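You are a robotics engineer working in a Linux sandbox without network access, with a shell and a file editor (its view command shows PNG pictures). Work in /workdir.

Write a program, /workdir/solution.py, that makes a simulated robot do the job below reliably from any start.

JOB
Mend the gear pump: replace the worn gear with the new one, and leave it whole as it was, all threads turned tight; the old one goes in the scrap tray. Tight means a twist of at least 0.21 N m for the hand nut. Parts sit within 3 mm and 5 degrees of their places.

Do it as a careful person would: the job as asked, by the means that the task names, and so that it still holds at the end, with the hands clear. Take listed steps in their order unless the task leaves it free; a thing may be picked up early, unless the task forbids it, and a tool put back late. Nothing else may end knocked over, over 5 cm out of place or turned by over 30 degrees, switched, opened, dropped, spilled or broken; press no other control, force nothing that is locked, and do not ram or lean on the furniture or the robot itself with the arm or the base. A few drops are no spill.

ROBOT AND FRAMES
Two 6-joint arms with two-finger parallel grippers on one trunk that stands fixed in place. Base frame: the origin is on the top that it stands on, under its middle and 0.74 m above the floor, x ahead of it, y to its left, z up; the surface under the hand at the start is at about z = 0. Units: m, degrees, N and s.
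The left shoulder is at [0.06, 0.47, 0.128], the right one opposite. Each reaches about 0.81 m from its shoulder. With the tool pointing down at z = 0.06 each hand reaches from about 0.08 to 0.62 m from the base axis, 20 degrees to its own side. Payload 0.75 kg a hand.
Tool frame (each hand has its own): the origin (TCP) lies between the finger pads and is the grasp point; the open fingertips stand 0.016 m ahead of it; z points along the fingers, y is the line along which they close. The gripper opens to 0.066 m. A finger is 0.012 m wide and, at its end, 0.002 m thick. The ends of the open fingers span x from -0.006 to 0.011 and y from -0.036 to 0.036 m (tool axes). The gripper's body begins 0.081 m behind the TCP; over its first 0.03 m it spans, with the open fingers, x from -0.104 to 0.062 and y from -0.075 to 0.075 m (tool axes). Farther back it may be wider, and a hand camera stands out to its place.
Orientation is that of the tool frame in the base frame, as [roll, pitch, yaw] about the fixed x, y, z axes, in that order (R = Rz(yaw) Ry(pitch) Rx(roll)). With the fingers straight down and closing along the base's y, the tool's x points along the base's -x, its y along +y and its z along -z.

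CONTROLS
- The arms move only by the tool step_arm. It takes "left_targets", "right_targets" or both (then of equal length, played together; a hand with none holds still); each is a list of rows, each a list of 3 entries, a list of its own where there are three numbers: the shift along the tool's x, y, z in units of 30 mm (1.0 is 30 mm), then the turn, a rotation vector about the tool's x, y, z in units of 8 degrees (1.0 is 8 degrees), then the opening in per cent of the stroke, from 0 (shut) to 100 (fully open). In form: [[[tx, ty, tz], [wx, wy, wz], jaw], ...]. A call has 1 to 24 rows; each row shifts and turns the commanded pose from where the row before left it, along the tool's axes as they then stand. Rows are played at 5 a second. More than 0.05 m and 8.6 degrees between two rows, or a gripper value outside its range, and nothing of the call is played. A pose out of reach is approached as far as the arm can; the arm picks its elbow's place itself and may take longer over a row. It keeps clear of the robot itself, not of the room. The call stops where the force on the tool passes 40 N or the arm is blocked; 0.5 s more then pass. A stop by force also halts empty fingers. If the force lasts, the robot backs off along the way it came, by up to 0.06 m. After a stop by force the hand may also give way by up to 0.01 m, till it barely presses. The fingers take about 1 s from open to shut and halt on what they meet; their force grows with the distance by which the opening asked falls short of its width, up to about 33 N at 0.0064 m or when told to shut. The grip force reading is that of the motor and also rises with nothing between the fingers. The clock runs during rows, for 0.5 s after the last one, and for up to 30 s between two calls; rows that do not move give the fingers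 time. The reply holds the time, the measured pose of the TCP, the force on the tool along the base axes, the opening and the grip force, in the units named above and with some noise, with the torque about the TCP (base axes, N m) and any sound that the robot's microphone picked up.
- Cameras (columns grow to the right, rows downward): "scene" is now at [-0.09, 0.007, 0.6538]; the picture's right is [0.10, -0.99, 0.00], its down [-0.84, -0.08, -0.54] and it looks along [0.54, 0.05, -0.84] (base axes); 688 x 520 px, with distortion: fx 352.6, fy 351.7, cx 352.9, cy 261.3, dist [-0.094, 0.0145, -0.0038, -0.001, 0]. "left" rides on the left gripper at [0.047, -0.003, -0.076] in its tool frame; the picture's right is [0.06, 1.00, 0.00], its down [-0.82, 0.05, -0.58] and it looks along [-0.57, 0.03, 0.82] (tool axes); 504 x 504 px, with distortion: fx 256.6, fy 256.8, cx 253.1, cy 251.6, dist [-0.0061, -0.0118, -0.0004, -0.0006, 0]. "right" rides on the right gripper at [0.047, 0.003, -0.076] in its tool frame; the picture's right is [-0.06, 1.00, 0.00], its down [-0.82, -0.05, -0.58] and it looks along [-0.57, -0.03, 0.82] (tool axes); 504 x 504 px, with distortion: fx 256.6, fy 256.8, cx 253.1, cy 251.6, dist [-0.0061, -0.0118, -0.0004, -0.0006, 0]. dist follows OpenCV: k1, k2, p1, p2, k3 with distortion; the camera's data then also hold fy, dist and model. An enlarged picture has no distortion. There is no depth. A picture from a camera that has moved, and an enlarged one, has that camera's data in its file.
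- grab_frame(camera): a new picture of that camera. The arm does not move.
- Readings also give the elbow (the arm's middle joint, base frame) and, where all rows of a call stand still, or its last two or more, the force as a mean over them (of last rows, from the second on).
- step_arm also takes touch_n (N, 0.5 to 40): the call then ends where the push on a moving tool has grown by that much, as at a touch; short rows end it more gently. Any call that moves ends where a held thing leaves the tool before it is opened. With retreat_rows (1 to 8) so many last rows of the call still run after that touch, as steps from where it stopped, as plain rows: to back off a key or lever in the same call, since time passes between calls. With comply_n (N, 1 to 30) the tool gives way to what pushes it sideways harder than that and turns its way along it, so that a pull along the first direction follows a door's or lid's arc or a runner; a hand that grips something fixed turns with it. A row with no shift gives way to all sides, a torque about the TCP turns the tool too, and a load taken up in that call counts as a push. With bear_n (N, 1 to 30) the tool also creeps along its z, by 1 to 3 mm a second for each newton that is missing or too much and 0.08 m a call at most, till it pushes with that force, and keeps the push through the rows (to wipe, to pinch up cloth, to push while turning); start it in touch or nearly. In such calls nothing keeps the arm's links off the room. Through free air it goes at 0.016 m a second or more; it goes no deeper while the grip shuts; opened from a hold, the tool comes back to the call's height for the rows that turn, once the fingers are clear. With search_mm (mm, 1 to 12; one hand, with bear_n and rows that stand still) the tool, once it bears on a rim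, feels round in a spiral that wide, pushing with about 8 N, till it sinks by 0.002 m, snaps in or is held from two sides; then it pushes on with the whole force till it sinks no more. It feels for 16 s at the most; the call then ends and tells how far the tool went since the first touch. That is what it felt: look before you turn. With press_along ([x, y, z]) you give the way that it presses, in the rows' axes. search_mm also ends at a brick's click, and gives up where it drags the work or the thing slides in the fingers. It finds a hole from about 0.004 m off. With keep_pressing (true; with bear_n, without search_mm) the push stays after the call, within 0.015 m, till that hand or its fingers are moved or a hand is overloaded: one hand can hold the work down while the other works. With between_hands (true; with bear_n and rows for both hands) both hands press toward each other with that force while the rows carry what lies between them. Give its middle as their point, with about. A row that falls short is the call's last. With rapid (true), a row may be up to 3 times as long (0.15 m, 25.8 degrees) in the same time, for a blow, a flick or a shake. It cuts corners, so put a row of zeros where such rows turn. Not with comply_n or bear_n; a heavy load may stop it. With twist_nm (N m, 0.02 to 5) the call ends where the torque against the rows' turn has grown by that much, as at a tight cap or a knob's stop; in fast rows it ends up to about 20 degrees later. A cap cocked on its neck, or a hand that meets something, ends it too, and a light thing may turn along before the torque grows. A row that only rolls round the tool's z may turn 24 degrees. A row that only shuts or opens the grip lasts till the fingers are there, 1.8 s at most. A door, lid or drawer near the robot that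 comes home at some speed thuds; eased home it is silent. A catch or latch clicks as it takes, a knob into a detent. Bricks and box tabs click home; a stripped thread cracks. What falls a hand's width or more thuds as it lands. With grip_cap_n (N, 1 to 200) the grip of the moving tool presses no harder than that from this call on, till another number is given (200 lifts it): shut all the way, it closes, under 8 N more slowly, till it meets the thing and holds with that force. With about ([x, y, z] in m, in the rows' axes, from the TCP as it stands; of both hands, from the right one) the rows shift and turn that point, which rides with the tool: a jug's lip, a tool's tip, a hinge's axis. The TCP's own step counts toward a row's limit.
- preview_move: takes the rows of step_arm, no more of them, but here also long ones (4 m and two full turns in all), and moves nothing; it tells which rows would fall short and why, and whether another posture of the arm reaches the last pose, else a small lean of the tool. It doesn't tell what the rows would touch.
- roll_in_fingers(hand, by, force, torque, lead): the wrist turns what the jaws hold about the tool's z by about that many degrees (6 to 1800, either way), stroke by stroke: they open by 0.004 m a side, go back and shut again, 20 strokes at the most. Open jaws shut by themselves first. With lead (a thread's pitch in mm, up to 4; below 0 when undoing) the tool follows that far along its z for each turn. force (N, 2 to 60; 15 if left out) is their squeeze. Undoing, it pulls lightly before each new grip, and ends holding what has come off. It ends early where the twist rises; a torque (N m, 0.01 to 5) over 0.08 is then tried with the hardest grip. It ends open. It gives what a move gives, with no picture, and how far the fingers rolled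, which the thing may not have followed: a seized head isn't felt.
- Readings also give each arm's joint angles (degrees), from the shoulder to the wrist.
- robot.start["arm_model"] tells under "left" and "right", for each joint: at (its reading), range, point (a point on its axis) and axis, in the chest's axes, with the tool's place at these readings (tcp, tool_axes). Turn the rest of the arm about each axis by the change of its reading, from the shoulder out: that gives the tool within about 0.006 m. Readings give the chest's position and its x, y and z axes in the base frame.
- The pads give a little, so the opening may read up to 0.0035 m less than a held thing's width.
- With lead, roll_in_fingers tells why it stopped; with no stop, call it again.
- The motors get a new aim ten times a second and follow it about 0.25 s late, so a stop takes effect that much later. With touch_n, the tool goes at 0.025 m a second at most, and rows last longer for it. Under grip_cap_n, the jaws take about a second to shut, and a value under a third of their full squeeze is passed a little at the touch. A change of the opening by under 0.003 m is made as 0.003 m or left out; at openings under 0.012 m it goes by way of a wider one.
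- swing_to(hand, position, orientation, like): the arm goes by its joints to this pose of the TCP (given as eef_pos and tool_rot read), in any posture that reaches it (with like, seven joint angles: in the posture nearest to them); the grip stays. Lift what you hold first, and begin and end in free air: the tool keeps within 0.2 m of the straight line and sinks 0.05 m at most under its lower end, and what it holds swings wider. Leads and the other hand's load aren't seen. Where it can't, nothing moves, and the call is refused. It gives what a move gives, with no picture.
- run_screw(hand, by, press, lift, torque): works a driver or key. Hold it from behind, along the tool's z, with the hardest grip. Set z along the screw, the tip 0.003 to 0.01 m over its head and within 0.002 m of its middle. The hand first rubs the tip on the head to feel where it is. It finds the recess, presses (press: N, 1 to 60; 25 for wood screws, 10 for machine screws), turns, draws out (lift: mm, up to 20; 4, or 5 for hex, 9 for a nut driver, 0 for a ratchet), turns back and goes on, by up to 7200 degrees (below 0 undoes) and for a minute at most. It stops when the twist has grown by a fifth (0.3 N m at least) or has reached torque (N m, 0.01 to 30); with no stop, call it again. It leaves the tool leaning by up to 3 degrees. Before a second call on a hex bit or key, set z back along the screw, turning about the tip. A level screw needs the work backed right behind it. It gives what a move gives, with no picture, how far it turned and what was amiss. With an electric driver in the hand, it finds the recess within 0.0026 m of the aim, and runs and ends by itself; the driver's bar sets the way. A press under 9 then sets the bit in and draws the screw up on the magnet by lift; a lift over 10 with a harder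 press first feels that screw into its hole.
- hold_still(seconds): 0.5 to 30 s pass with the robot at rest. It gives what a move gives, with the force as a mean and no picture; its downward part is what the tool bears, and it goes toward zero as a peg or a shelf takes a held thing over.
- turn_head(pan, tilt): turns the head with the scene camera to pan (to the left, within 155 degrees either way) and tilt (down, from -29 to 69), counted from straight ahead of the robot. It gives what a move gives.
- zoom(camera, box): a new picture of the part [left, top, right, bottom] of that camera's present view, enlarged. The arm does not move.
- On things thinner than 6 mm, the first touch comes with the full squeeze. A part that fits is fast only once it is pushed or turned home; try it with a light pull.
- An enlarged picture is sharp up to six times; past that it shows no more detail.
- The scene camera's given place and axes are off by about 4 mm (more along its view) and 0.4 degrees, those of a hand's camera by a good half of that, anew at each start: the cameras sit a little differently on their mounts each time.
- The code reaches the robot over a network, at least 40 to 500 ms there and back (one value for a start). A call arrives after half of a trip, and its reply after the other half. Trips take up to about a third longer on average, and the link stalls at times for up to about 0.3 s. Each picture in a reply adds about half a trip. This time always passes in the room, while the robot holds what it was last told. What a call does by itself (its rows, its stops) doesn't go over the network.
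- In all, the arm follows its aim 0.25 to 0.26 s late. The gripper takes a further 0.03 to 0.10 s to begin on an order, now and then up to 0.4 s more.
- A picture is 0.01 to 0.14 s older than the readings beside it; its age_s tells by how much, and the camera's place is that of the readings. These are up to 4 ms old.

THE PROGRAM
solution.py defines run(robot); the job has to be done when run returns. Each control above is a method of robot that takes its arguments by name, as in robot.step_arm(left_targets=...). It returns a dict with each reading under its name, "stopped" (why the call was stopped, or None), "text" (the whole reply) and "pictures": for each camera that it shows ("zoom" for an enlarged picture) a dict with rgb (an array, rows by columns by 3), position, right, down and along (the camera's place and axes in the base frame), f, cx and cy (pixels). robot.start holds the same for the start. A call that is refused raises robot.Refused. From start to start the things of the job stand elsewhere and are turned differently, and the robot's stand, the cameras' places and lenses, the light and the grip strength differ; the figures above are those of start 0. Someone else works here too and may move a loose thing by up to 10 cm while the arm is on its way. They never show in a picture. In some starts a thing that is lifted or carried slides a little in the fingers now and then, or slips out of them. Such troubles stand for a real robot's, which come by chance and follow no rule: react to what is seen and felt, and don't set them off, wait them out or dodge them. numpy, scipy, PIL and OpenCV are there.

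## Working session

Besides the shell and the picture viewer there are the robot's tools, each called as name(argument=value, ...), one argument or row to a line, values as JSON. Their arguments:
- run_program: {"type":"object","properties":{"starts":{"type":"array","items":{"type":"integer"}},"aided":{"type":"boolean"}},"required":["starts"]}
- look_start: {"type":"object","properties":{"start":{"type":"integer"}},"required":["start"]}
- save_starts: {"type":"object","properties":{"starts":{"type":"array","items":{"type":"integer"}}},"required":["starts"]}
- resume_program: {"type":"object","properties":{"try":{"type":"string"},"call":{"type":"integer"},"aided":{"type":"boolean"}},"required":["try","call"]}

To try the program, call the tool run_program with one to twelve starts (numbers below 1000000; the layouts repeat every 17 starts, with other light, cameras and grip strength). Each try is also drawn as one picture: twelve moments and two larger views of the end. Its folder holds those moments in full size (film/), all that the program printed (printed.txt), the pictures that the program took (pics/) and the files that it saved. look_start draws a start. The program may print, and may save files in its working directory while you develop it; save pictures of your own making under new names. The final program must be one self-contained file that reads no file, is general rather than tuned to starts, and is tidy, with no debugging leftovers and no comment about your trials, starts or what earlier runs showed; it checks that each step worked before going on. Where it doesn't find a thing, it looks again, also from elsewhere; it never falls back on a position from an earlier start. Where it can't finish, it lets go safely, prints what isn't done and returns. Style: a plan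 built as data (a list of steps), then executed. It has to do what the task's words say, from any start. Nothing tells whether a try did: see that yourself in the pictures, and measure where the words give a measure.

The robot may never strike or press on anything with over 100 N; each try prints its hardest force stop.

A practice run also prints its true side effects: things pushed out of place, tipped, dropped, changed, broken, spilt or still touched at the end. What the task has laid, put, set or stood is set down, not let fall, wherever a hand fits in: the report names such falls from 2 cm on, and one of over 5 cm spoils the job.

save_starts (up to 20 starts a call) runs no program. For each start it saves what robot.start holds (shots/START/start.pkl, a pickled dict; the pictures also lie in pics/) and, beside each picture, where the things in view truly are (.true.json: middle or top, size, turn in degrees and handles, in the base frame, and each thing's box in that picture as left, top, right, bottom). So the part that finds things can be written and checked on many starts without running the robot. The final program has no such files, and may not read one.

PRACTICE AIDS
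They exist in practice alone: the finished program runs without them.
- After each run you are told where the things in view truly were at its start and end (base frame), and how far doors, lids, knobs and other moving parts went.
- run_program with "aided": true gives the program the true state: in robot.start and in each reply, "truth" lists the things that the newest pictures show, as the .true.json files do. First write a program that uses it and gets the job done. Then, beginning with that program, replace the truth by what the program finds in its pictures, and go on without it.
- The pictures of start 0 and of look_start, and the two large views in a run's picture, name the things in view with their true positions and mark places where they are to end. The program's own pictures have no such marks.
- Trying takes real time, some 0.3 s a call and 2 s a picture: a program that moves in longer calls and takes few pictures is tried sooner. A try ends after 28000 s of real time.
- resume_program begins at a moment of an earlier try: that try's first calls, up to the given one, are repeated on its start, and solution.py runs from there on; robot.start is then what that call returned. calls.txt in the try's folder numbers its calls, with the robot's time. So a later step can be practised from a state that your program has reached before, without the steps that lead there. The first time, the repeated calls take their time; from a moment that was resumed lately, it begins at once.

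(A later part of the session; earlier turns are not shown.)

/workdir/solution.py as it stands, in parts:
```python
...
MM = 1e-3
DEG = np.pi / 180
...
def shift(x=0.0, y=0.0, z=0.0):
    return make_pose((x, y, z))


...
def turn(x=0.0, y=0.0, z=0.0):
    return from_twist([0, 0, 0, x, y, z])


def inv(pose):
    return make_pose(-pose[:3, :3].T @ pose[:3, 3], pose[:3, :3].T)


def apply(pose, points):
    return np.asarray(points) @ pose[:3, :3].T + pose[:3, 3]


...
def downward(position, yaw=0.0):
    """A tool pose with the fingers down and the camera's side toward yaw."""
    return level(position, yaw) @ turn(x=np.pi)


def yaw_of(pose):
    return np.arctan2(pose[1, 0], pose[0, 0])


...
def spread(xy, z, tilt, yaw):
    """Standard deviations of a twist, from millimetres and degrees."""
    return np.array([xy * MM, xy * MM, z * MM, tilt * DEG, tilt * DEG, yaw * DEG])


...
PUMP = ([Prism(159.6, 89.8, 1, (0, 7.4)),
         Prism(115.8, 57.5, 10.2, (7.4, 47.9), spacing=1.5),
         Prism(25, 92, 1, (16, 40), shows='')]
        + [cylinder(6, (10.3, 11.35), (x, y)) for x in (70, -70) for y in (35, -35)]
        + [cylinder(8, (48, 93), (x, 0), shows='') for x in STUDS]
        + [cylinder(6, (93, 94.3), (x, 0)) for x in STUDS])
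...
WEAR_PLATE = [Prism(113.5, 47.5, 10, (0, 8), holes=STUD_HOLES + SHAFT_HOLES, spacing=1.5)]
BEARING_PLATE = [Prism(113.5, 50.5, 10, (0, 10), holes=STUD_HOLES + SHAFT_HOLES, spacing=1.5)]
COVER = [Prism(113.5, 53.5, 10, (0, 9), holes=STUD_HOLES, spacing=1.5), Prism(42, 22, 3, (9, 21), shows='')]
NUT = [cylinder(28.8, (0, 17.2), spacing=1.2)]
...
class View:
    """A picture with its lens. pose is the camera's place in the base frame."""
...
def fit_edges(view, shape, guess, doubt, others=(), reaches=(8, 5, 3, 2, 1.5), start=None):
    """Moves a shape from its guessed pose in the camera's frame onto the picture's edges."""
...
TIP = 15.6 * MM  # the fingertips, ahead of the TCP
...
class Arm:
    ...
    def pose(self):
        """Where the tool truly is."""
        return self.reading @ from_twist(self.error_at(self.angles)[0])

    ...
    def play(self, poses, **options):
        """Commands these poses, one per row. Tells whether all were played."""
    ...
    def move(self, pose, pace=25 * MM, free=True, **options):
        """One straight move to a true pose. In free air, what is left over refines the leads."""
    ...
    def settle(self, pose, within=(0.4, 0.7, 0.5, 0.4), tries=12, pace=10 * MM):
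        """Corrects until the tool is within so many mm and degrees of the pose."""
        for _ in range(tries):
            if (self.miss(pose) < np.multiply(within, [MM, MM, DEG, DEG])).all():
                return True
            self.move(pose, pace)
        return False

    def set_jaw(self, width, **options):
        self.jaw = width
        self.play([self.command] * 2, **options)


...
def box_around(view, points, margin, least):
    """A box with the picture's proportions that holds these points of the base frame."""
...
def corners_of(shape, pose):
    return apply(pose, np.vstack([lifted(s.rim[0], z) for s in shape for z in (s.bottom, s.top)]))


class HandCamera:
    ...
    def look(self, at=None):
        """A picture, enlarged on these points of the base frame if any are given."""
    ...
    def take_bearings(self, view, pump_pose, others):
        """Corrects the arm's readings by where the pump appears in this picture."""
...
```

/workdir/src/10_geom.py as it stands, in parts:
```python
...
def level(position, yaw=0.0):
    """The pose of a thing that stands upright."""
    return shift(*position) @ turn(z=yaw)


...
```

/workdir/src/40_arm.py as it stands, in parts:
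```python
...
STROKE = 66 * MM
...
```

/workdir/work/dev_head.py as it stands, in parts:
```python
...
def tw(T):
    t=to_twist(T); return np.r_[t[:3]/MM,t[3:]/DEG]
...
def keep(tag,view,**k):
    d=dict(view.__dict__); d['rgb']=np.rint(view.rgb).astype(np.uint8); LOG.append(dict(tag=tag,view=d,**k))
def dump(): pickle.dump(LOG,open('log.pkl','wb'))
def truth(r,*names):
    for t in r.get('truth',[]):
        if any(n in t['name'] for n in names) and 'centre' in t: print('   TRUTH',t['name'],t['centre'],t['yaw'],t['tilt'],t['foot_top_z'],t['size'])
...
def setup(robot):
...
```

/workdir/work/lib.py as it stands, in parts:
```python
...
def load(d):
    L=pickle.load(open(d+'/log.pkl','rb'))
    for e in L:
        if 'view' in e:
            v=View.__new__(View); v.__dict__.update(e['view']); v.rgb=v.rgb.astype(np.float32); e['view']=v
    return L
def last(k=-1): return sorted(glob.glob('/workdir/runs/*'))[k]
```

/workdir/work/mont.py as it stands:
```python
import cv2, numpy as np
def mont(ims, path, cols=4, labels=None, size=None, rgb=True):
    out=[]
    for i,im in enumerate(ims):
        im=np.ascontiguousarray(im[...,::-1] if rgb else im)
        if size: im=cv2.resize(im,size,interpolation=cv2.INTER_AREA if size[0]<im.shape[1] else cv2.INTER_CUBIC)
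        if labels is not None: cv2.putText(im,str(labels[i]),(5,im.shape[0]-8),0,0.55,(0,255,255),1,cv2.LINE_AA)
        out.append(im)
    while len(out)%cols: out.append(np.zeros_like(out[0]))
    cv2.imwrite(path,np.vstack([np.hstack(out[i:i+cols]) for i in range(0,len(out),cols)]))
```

```bash
cd /workdir; head -20 $(ls -d runs/* | tail -1)/printed.txt; cat > work/show.py <<'EOF'
from lib import *
# show.py cols scale tags...   (last run, or RUN env)
import os
L=load(os.environ.get('RUN',last())); cols=int(sys.argv[1]); s=float(sys.argv[2]); tags=sys.argv[3:]
if not tags: print([(i,e['tag']) for i,e in enumerate(L)]); sys.exit()
E=[(i,e) for i,e in enumerate(L) if e['tag'] in tags or str(i) in tags]
def sq(im):
    h,w=im.shape[:2]; return im[:,(w-h)//2:(w-h)//2+h]
mont([sq(((e['view'].rgb/255)**.8*255).astype(np.uint8)) for i,e in E],'work/a.png',cols,[f"{i} {e['tag']}" for i,e in E],(int(504*s),int(504*s)))
EOF
python3 work/show.py 4 0.9 d pre grip roll0 roll1 roll2 roll3
```

```text
calib True [ 46.19  -2.16 -75.77]
first 0.9260869565217391 [-8.06 -4.79 -0.7  -2.19  0.89 -0.7 ]
bear a 0.99 243 [ 0.17 -0.22  0.01  0.05  0.11  0.01]
bear b 0.94 275 [-0.72  0.15  0.88  0.37 -0.09 -0.04]
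bear c 0.91 231 [-0.1   0.25 -0.16  0.04  0.05  0.07]
True
bear d 0.88 200 [-0.27  0.12 -0.22  0.04  0.01  0.07]
True
   TRUTH hand nut [0.26, 0.318, 0.084] -90.0 0 [0.075, 0.092] [0.03, 0.03, 0.017]
   TRUTH hand nut [0.26, 0.226, 0.084] -90.0 0 [0.075, 0.092] [0.03, 0.03, 0.017]
    t: 19.5 | left_eef_pos: [0.2592, 0.3139, 0.0957] | left_tool_rot: [177.6, 0.8, 88.9] | left_contact_force: [9.1, -4.2, -1.0] | left_mean force: [7.31, -5.0, -0.27] | left_moment: [0.11, 0.54, 0.03] | left_opening: 0.029 | left_grasp_force: 18.8 | left_joint angles: [38.7, -15.3, 0.0, 132.7, -1.0, 60.3, -51.9]
bear grip 0.9 184 [ 0.02  0.03  0.09  0.05 -0.01  0.02]
   TRUTH hand nut [0.26, 0.318, 0.084] -90.0 0 [0.075, 0.092] [0.03, 0.03, 0.017]
   TRUTH hand nut [0.26, 0.226, 0.084] -90.0 0 [0.075, 0.092] [0.03, 0.03, 0.017]
    t: 70.3 | left_eef_pos: [0.2568, 0.3168, 0.0953] | left_tool_rot: [178.7, -1.9, -40.7] | left_contact_force: [-8.2, -3.8, -0.8] | left_moment: [0.17, -0.67, -0.03] | left_opening: 0.0284 | left_grasp_force: 32.5 | left_joint angles: [36.7, -15.6, 0.0, 133.0, 1.7, 60.7, 175.1] | fingers rolled: -253.0 | strokes: 6 | stopped: the arm has no room for the strokes
   TRUTH hand nut [0.26, 0.318, 0.084] 160.0 0 [0.076, 0.093] [0.03, 0.03, 0.017]
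   TRUTH hand nut [0.26, 0.226, 0.084] -89.0 0 [0.075, 0.092] [0.03, 0.03, 0.017]
bear roll 0.9 131 [ 0.06  0.17  0.57  0.13 -0.12 -0.03]
```

View /workdir/work/a.png

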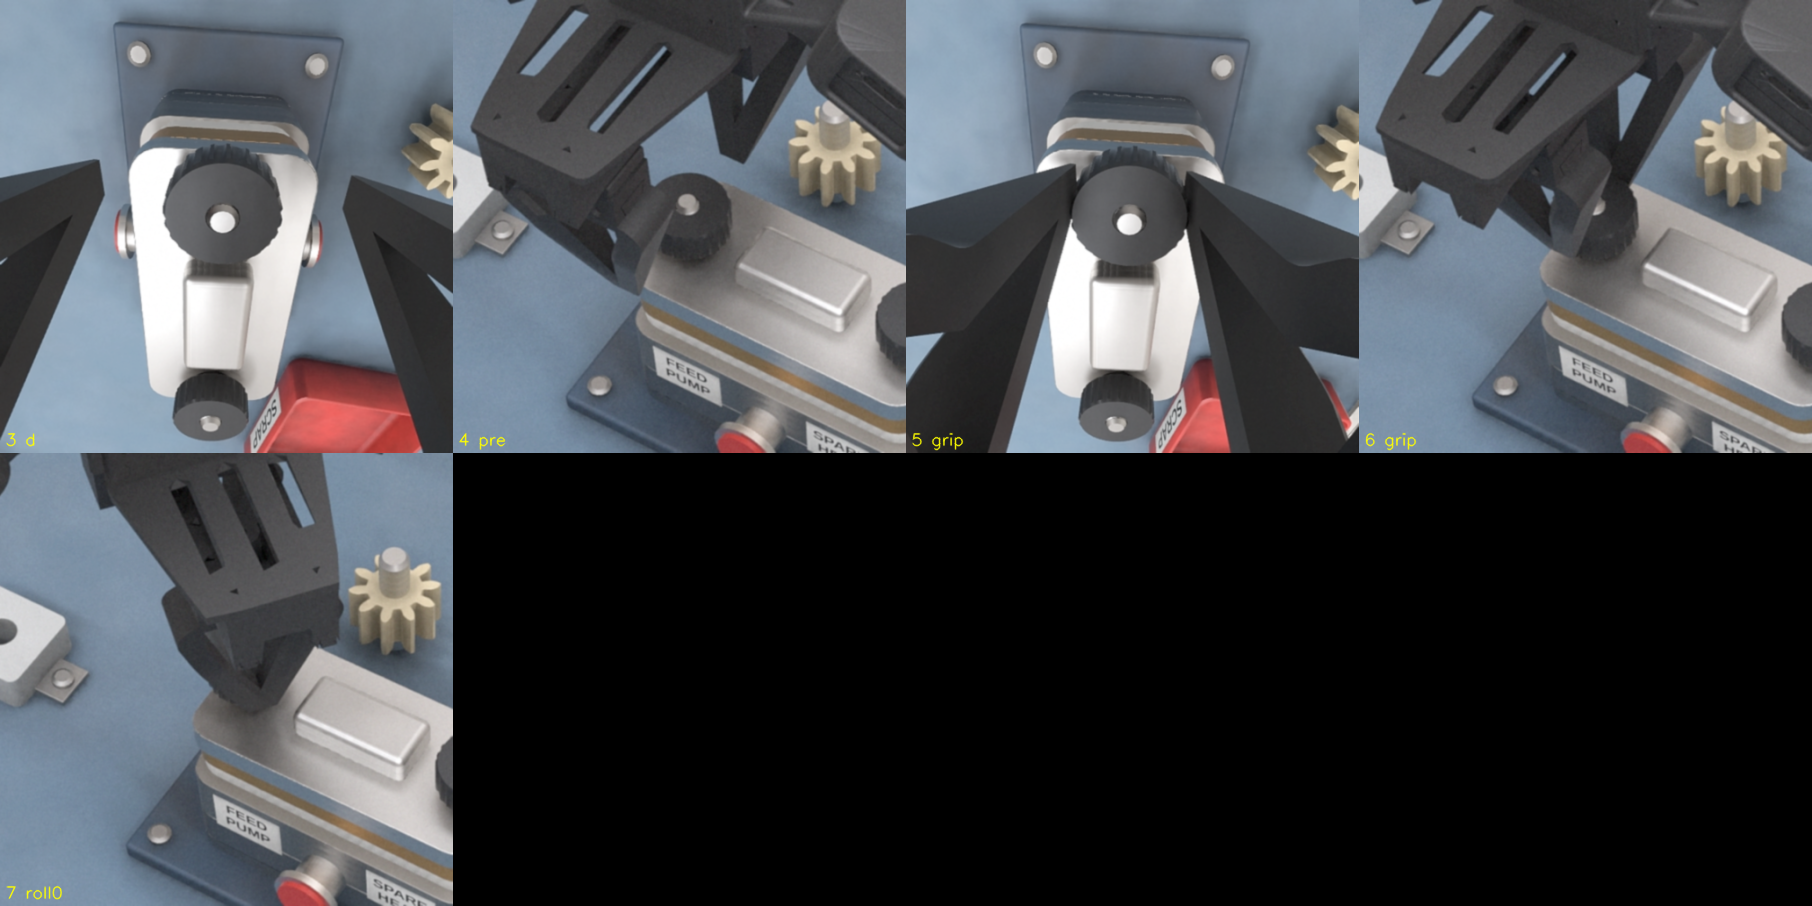

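```bash
cd /workdir
python3 - <<'EOF'
s=open('work/x2.py').read()
open('work/dev_head.py','a').write(s.split('def run')[0])
EOF
cat > work/x3.py <<'EOF'
def run(robot):
  try:
    arm,eye,P=setup(robot); sv=View(robot.start['pictures']['scene'])
    def side(tag):
        r=robot.zoom(camera='scene',box=box_around(sv,apply(arm.pose,[[0,0,.02]]),10,1/6)); keep(tag,View(r['pictures']['zoom'])); truth(r,'nut')
    parts={'wear':(WEAR_PLATE,P@shift(z=.048)),'bearing':(BEARING_PLATE,P@shift(z=.056)),'cover':(COVER,P@shift(z=.066)),'n1':(NUT,P@shift(.046,0,.075)),'n2':(NUT,P@shift(-.046,0,.075))}
    def bear(tag):
        v=eye.look(corners_of(PUMP,P)); b=v.pose
        f=eye.take_bearings(v,P,list(parts.values())); print('bear',tag,round(f.support,2),f.count,tw(eye.mount@inv(b)@v.pose@inv(eye.mount)),'tip',apply(inv(P)@v.pose@inv(eye.mount),[0,0,TIP])/MM); keep(tag,v); return v
    def roll(to,**o):
        a=-(to*DEG-arm.angles[5]); n=int(np.ceil(abs(a)/(20*DEG)))
        return arm.play([arm.command@turn(z=a*(i+1)/n) for i in range(n)],**o)
    def st(t): print('  ',t,apply(inv(P)@arm.pose,[0,0,TIP])/MM,arm.force,arm.reply['left_moment'],arm.opening,round(arm.angles[5]/DEG),arm.reply['stopped'],arm.reply.get('sound'))
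    bear('a')
    G=P@downward((.046,0,.083+TIP),0)
    arm.jaw=.038
    arm.move(shift(z=.03)@G); bear('b'); roll(-150); bear('c')
    yaw=yaw_of(inv(P)@arm.pose); z=.075
    for k in range(12):
        G=P@downward((.046,0,z+.008+TIP),yaw)
        arm.settle(G); st('at')
        arm.set_jaw(0,grip_cap_n=200); st('grip')
        roll(150); st('rolled')
        T=arm.pose
        arm.move(shift(z=.004)@T,2*MM,free=False); st('pull'); n=len(arm.sightings); bear('pull'); del arm.sightings[n:]
        side('pull')
        if arm.pose[2,3]-T[2,3]>.0025:
            arm.move(shift(z=.010)@T,2*MM,free=False); st('pull2'); side('pull2')
            if arm.pose[2,3]-T[2,3]>.007: break
        arm.move(T,2*MM,free=False)
        arm.set_jaw(.038); st('open'); roll(-150); v=bear('back')
        f=fit_edges(v,NUT,inv(v.pose)@P@shift(.046,0,z+.001),spread(.3,3,.1,.1)); z=(inv(P)@v.pose@f.pose)[2,3]; print('nut',f.support,tw(inv(P)@v.pose@f.pose))
        parts['n1']=(NUT,v.pose@f.pose)
  finally: dump()
EOF
./mk x3
```

```text
653 solution.py
```

run_program(
  starts=[3],
  aided=true,
)

```text
start 3: the program ran to its end; ended at 144 s after 106 calls; force stops 0; side effects: pump nut0 is still touched; picture: runs/008_start3/film.png
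truly, at the start (base frame, m): new gear middle [0.355, 0.317, 0.025], turned 89.0 degrees; wear plate middle [0.26, 0.272, 0.052], turned -90.0 degrees; bearing plate middle [0.26, 0.272, 0.061], turned -90.0 degrees; pump cover middle [0.26, 0.272, 0.077], turned -90.0 degrees; hand nut middle [0.26, 0.318, 0.084], turned -90.0 degrees; hand nut middle [0.26, 0.226, 0.084], turned -90.0 degrees; scrap tray top [0.357, 0.085, 0.004], turned -101.0 degrees; stirrer gland middle [0.262, -0.669, 0.077], turned -90.0 degrees; stem thermometer middle [0.2, -0.669, 0.049], turned -90.0 degrees; leaflet middle [0.539, -0.308, 0.133], turned -90.0 degrees; leaflet middle [0.556, 0.274, 0.133], turned -93.0 degrees
truly, at the end (base frame, m): new gear middle [0.355, 0.317, 0.025], turned 89.0 degrees; wear plate middle [0.26, 0.272, 0.052], turned -90.0 degrees; bearing plate middle [0.26, 0.272, 0.061], turned -90.0 degrees; pump cover middle [0.26, 0.272, 0.077], turned -90.0 degrees; hand nut middle [0.259, 0.318, 0.101], turned 154.0 degrees; hand nut middle [0.26, 0.226, 0.084], turned -90.0 degrees; scrap tray top [0.357, 0.085, 0.004], turned -101.0 degrees; scrap tray middle [0.357, 0.085, 0.018], turned -101.0 degrees; leaflet middle [0.556, 0.274, 0.133], turned -93.0 degrees; stirrer gland middle [0.262, -0.669, 0.077], turned -90.0 degrees; stem thermometer middle [0.2, -0.669, 0.049], turned -90.0 degrees; leaflet middle [0.539, -0.308, 0.133], turned -90.0 degrees; centring ring middle [0.226, -0.052, 0.007], turned -90.0 degrees; centring ring middle [0.298, -0.052, 0.007], turned -90.0 degrees; centring ring middle [0.37, -0.052, 0.007], turned -90.0 degrees; vent plug middle [0.315, -0.118, 0.024], turned -90.0 degrees
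 -0.    0.  ]
   at [45.82 -0.34 87.89] [ 1.1 -2.3 -5.8] [0.1, -0.05, -0.06] 0.038 -150 None None
   grip [46.23 -0.62 88.08] [ 0.4  0.5 -3.9] [-0.27, -0.16, -0.06] 0.0281 -150 None None
   rolled [46.05  0.05 89.5 ] [-0.6 -1.  -0.2] [0.12, 0.06, 0.0] 0.0281 149 None None
   pull [46.04  0.08 89.7 ] [  0.1  -0.1 -20.9] [-0.3, -0.65, -0.05] 0.0281 149 None None
bear pull 1.0 52 [ 0.34 -0.09 -0.15  0.01  0.06 -0.03] tip [45.31  0.07 89.9 ]
   TRUTH hand nut [0.26, 0.318, 0.09] -87.0 0 [0.081, 0.098] [0.03, 0.03, 0.017]
   TRUTH hand nut [0.26, 0.226, 0.084] -90.0 0 [0.075, 0.092] [0.03, 0.03, 0.017]
   open [46.59 -0.25 89.43] [ 1.9 -1.3  1.1] [-0.06, 0.09, 0.09] 0.038 149 None None
bear back 0.92 230 [ 0.09  0.04  0.01 -0.02 -0.03 -0.04] tip [46.08 -0.02 88.56]
nut 0.8666666666666667 [46.07  0.35 80.62 -0.04 -0.01  0.  ]
   at [46.25  0.22 88.91] [ 0.5 -1.8  4.2] [0.29, 0.25, 0.01] 0.038 -151 None None
   grip [46.31  0.03 88.81] [ 0.  -1.   6.3] [0.3, 0.12, 0.0] 0.0281 -151 None None
   rolled [46.25  0.23 89.91] [ 0.9 -1.3 12.3] [0.28, 0.36, -0.01] 0.0281 149 None None
   pull [46.23  0.24 90.33] [ -2.2  -0.5 -26.3] [-0.24, -0.58, -0.04] 0.0281 149 None None
bear pull 0.96 52 [ 0.2   0.1  -0.35 -0.01  0.05 -0.05] tip [45.71  0.16 90.38]
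   TRUTH hand nut [0.26, 0.318, 0.091] -146.0 0 [0.082, 0.099] [0.03, 0.03, 0.017]
   TRUTH hand nut [0.26, 0.226, 0.084] -90.0 0 [0.075, 0.092] [0.03, 0.03, 0.017]
   open [46.86 -0.27 90.11] [ 3.6 -3.3 -1.5] [-0.26, -0.19, 0.0] 0.038 149 None None
bear back 0.93 233 [-0.1  -0.17  0.13 -0.01 -0.01 -0.  ] tip [46.46  0.48 89.17]
nut 0.8533333333333334 [46.08  0.34 81.64 -0.04 -0.    0.  ]
   at [45.67 -0.13 89.54] [ 4.9 -4.4 -1.1] [-0.28, -0.17, 0.04] 0.038 -150 None None
   grip [46.41 -0.07 89.46] [ 7.1 -7.3  1.9] [0.41, 0.18, 0.05] 0.0281 -151 None None
   rolled [46.34  0.52 90.26] [ 7.  -4.2 -0.3] [0.15, 0.24, 0.01] 0.0281 150 None None
   pull [46.58  0.59 93.77] [  0.4  -0.5 -10.1] [-0.2, -0.33, -0.04] 0.0281 150 None None
bear pull 0.96 53 [ 0.09 -0.03  0.05 -0.01 -0.   -0.02] tip [46.25  0.57 93.63]
   TRUTH hand nut [0.259, 0.318, 0.095] 154.0 0 [0.086, 0.103] [0.03, 0.03, 0.017]
   TRUTH hand nut [0.26, 0.226, 0.084] -90.0 0 [0.075, 0.092] [0.03, 0.03, 0.017]
   pull2 [46.79  0.74 99.92] [  1.7  -0.7 -10. ] [-0.22, -0.34, -0.04] 0.0281 150 None None
   TRUTH hand nut [0.259, 0.318, 0.101] 154.0 0 [0.092, 0.109] [0.03, 0.03, 0.017]
   TRUTH hand nut [0.26, 0.226, 0.084] -90.0 0 [0.075, 0.092] [0.03, 0.03, 0.017]
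```

```bash
cd /workdir; grep -v "0.226, 0.084" $(ls -d runs/* | tail -1)/printed.txt | cut -c1-130 | head -60
```

```text
calib True [ 46.19  -2.16 -75.77]
first 0.9293598233995585 [-8.08 -4.77 -0.56 -2.17  0.89 -0.68]
bear a 0.99 246 [-0.05 -0.05 -0.14  0.04  0.13  0.01] tip [  6.4    0.3  144.42]
bear b 0.95 264 [-0.75  0.21  0.84  0.35 -0.06 -0.03] tip [ 45.75  -1.68 114.08]
bear c 0.94 262 [-0.24 -0.34  0.05  0.22  0.06 -0.01] tip [ 47.07  -1.62 113.78]
   at [46.11  0.   82.36] [-6.3  4.4 -2. ] [-0.24, -0.29, 0.03] 0.038 -150 None None
   grip [46.59  0.44 82.01] [-8.2  6.5  0.3] [-0.52, -0.39, -0.05] 0.0284 -150 None None
   rolled [46.69  0.32 83.31] [-5.5  3.5  0. ] [-0.1, -0.26, -0.11] 0.0281 149 None None
   pull [46.75  0.47 83.83] [  0.4  -2.9 -29. ] [-0.48, -0.54, -0.05] 0.0284 149 None None
bear pull 0.97 68 [ 0.13 -0.16  0.66  0.04 -0.03 -0.07] tip [46.63  0.3  83.14]
   TRUTH hand nut [0.26, 0.318, 0.085] -148.0 0 [0.076, 0.093] [0.03, 0.03, 0.017]
   open [46.66 -0.08 83.9 ] [ 3.7 -3.2  3.1] [0.13, 0.35, -0.01] 0.038 149 None None
bear back 0.92 237 [-0.19  0.06 -0.1   0.04  0.03  0.04] tip [45.79 -0.11 82.73]
nut 0.84 [46.03  0.38 75.4  -0.04 -0.    0.  ]
   at [46.04 -0.09 83.45] [-3.5  4.8  1.2] [0.16, 0.38, 0.02] 0.038 -150 None None
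   grip [46.63 -0.52 83.44] [-6.4  7.7  1. ] [-0.53, -0.27, -0.01] 0.0281 -150 None None
   rolled [46.17  0.15 84.78] [-3.4  3.9  4.4] [0.02, 0.57, 0.0] 0.0281 149 None None
   pull [46.15  0.17 85.29] [ -2.6  -0.2 -28. ] [-0.45, -0.54, -0.04] 0.0281 149 None None
bear pull 1.0 70 [ 0.24 -0.16  0.71  0.05 -0.04 -0.05] tip [45.67 -0.08 84.47]
   TRUTH hand nut [0.26, 0.318, 0.086] 152.0 0 [0.077, 0.094] [0.03, 0.03, 0.017]
   open [46.35 -0.06 85.17] [ 3.6 -2.2  0.4] [0.1, 0.25, 0.0] 0.038 150 None None
bear back 0.88 229 [ 0.05  0.1  -0.02 -0.01  0.02 -0.01] tip [46.05  0.08 83.35]
nut 0.8266666666666667 [46.03  0.33 76.53 -0.04 -0.    0.  ]
   at [45.92  0.15 84.67] [ 0.1 -1.4  4.7] [-0.17, -0.37, -0.02] 0.038 -151 None None
   grip [46.28  0.38 84.19] [1.5 1.4 5.6] [-0.31, 0.03, 0.04] 0.0281 -151 None None
   rolled [46.31  0.36 85.41] [-2.4  1.2  3.9] [-0.04, -0.15, 0.01] 0.0281 149 None None
   pull [46.45  0.18 86.03] [ -2.4   3.7 -28.5] [-0.49, -0.48, 0.05] 0.0281 149 None None
bear pull 1.0 70 [ 0.24 -0.18  0.92  0.03 -0.04 -0.09] tip [46.22  0.15 85.25]
   TRUTH hand nut [0.26, 0.318, 0.087] 93.0 0 [0.078, 0.095] [0.03, 0.03, 0.017]
   open [46.1   0.59 85.26] [ 4.4 -5.6  3.5] [0.3, 0.23, 0.01] 0.038 149 None None
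bear back 0.93 245 [ 0.13  0.09 -0.06  0.06 -0.01 -0.  ] tip [46.45  0.78 83.91]
nut 0.8266666666666667 [46.03  0.37 77.53 -0.04 -0.01  0.  ]
   at [45.85 -0.15 86.  ] [-1.9  0.5  2.6] [0.13, 0.34, 0.02] 0.038 -150 None None
   grip [46.31 -0.53 85.99] [-7.3  3.8  0.7] [-0.14, -0.35, -0.04] 0.0281 -150 None None
   rolled [46.1 -0.1 87.4] [-7.7  0.9  7.5] [0.41, 0.2, -0.1] 0.0281 149 None None
   pull [46.14 -0.01 87.91] [ -2.1  -0.2 -29.2] [-0.42, -0.57, -0.04] 0.0281 149 None None
bear pull 1.0 54 [ 0.2  -0.06  0.5  -0.05 -0.02 -0.03] tip [45.78 -0.15 87.31]
   TRUTH hand nut [0.26, 0.318, 0.088] 33.0 0 [0.079, 0.096] [0.03, 0.03, 0.017]
   open [46.37  0.09 87.8 ] [ 5.9 -5.1  1.5] [0.13, 0.32, 0.05] 0.038 149 None None
bear back 0.92 232 [ 0.01  0.14  0.11 -0.05 -0.02 -0.04] tip [46.23  0.01 86.91]
nut 0.8133333333333334 [46.11  0.34 78.55 -0.04  0.    0.  ]
   at [46.07  0.04 86.05] [-2.3  2.9 -1.3] [0.26, 0.25, -0.06] 0.038 -150 None None
   grip [46.46 -0.22 86.36] [-8.6  6.6 -0.2] [-0.3, -0.43, -0.05] 0.0281 -150 None None
   rolled [46.06  0.18 87.89] [-4.9  6.6  1.5] [-0.14, 0.41, 0.0] 0.0281 150 None None
   pull [46.09  0.2  88.2 ] [  3.1  -3.2 -24.8] [-0.34, -0.59, -0.02] 0.0281 150 None None
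bear pull 1.0 51 [ 0.12 -0.11 -0.17  0.02  0.03 -0.02] tip [45.48  0.07 88.09]
   TRUTH hand nut [0.26, 0.318, 0.089] -27.0 0 [0.08, 0.097] [0.03, 0.03, 0.017]
   open [46.42  0.24 87.97] [ 6.6 -8.4 -0.8] [-0.09, -0.01, 0.06] 0.038 149 None None
bear back 0.92 231 [-0.01  0.05 -0.04 -0.03 -0.04  0.02] tip [47.22  0.63 87.13]
nut 0.8533333333333334 [46.12  0.27 79.67 -0.04 -0.    0.  ]
   at [45.82 -0.34 87.89] [ 1.1 -2.3 -5.8] [0.1, -0.05, -0.06] 0.038 -150 None None
   grip [46.23 -0.62 88.08] [ 0.4  0.5 -3.9] [-0.27, -0.16, -0.06] 0.0281 -150 None None
   rolled [46.05  0.05 89.5 ] [-0.6 -1.  -0.2] [0.12, 0.06, 0.0] 0.0281 149 None None
   pull [46.04  0.08 89.7 ] [  0.1  -0.1 -20.9] [-0.3, -0.65, -0.05] 0.0281 149 None None
bear pull 1.0 52 [ 0.34 -0.09 -0.15  0.01  0.06 -0.03] tip [45.31  0.07 89.9 ]
   TRUTH hand nut [0.26, 0.318, 0.09] -87.0 0 [0.081, 0.098] [0.03, 0.03, 0.017]
   open [46.59 -0.25 89.43] [ 1.9 -1.3  1.1] [-0.06, 0.09, 0.09] 0.038 149 None None
bear back 0.92 230 [ 0.09  0.04  0.01 -0.02 -0.03 -0.04] tip [46.08 -0.02 88.56]
nut 0.8666666666666667 [46.07  0.35 80.62 -0.04 -0.01  0.  ]
   at [46.25  0.22 88.91] [ 0.5 -1.8  4.2] [0.29, 0.25, 0.01] 0.038 -151 None None
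```

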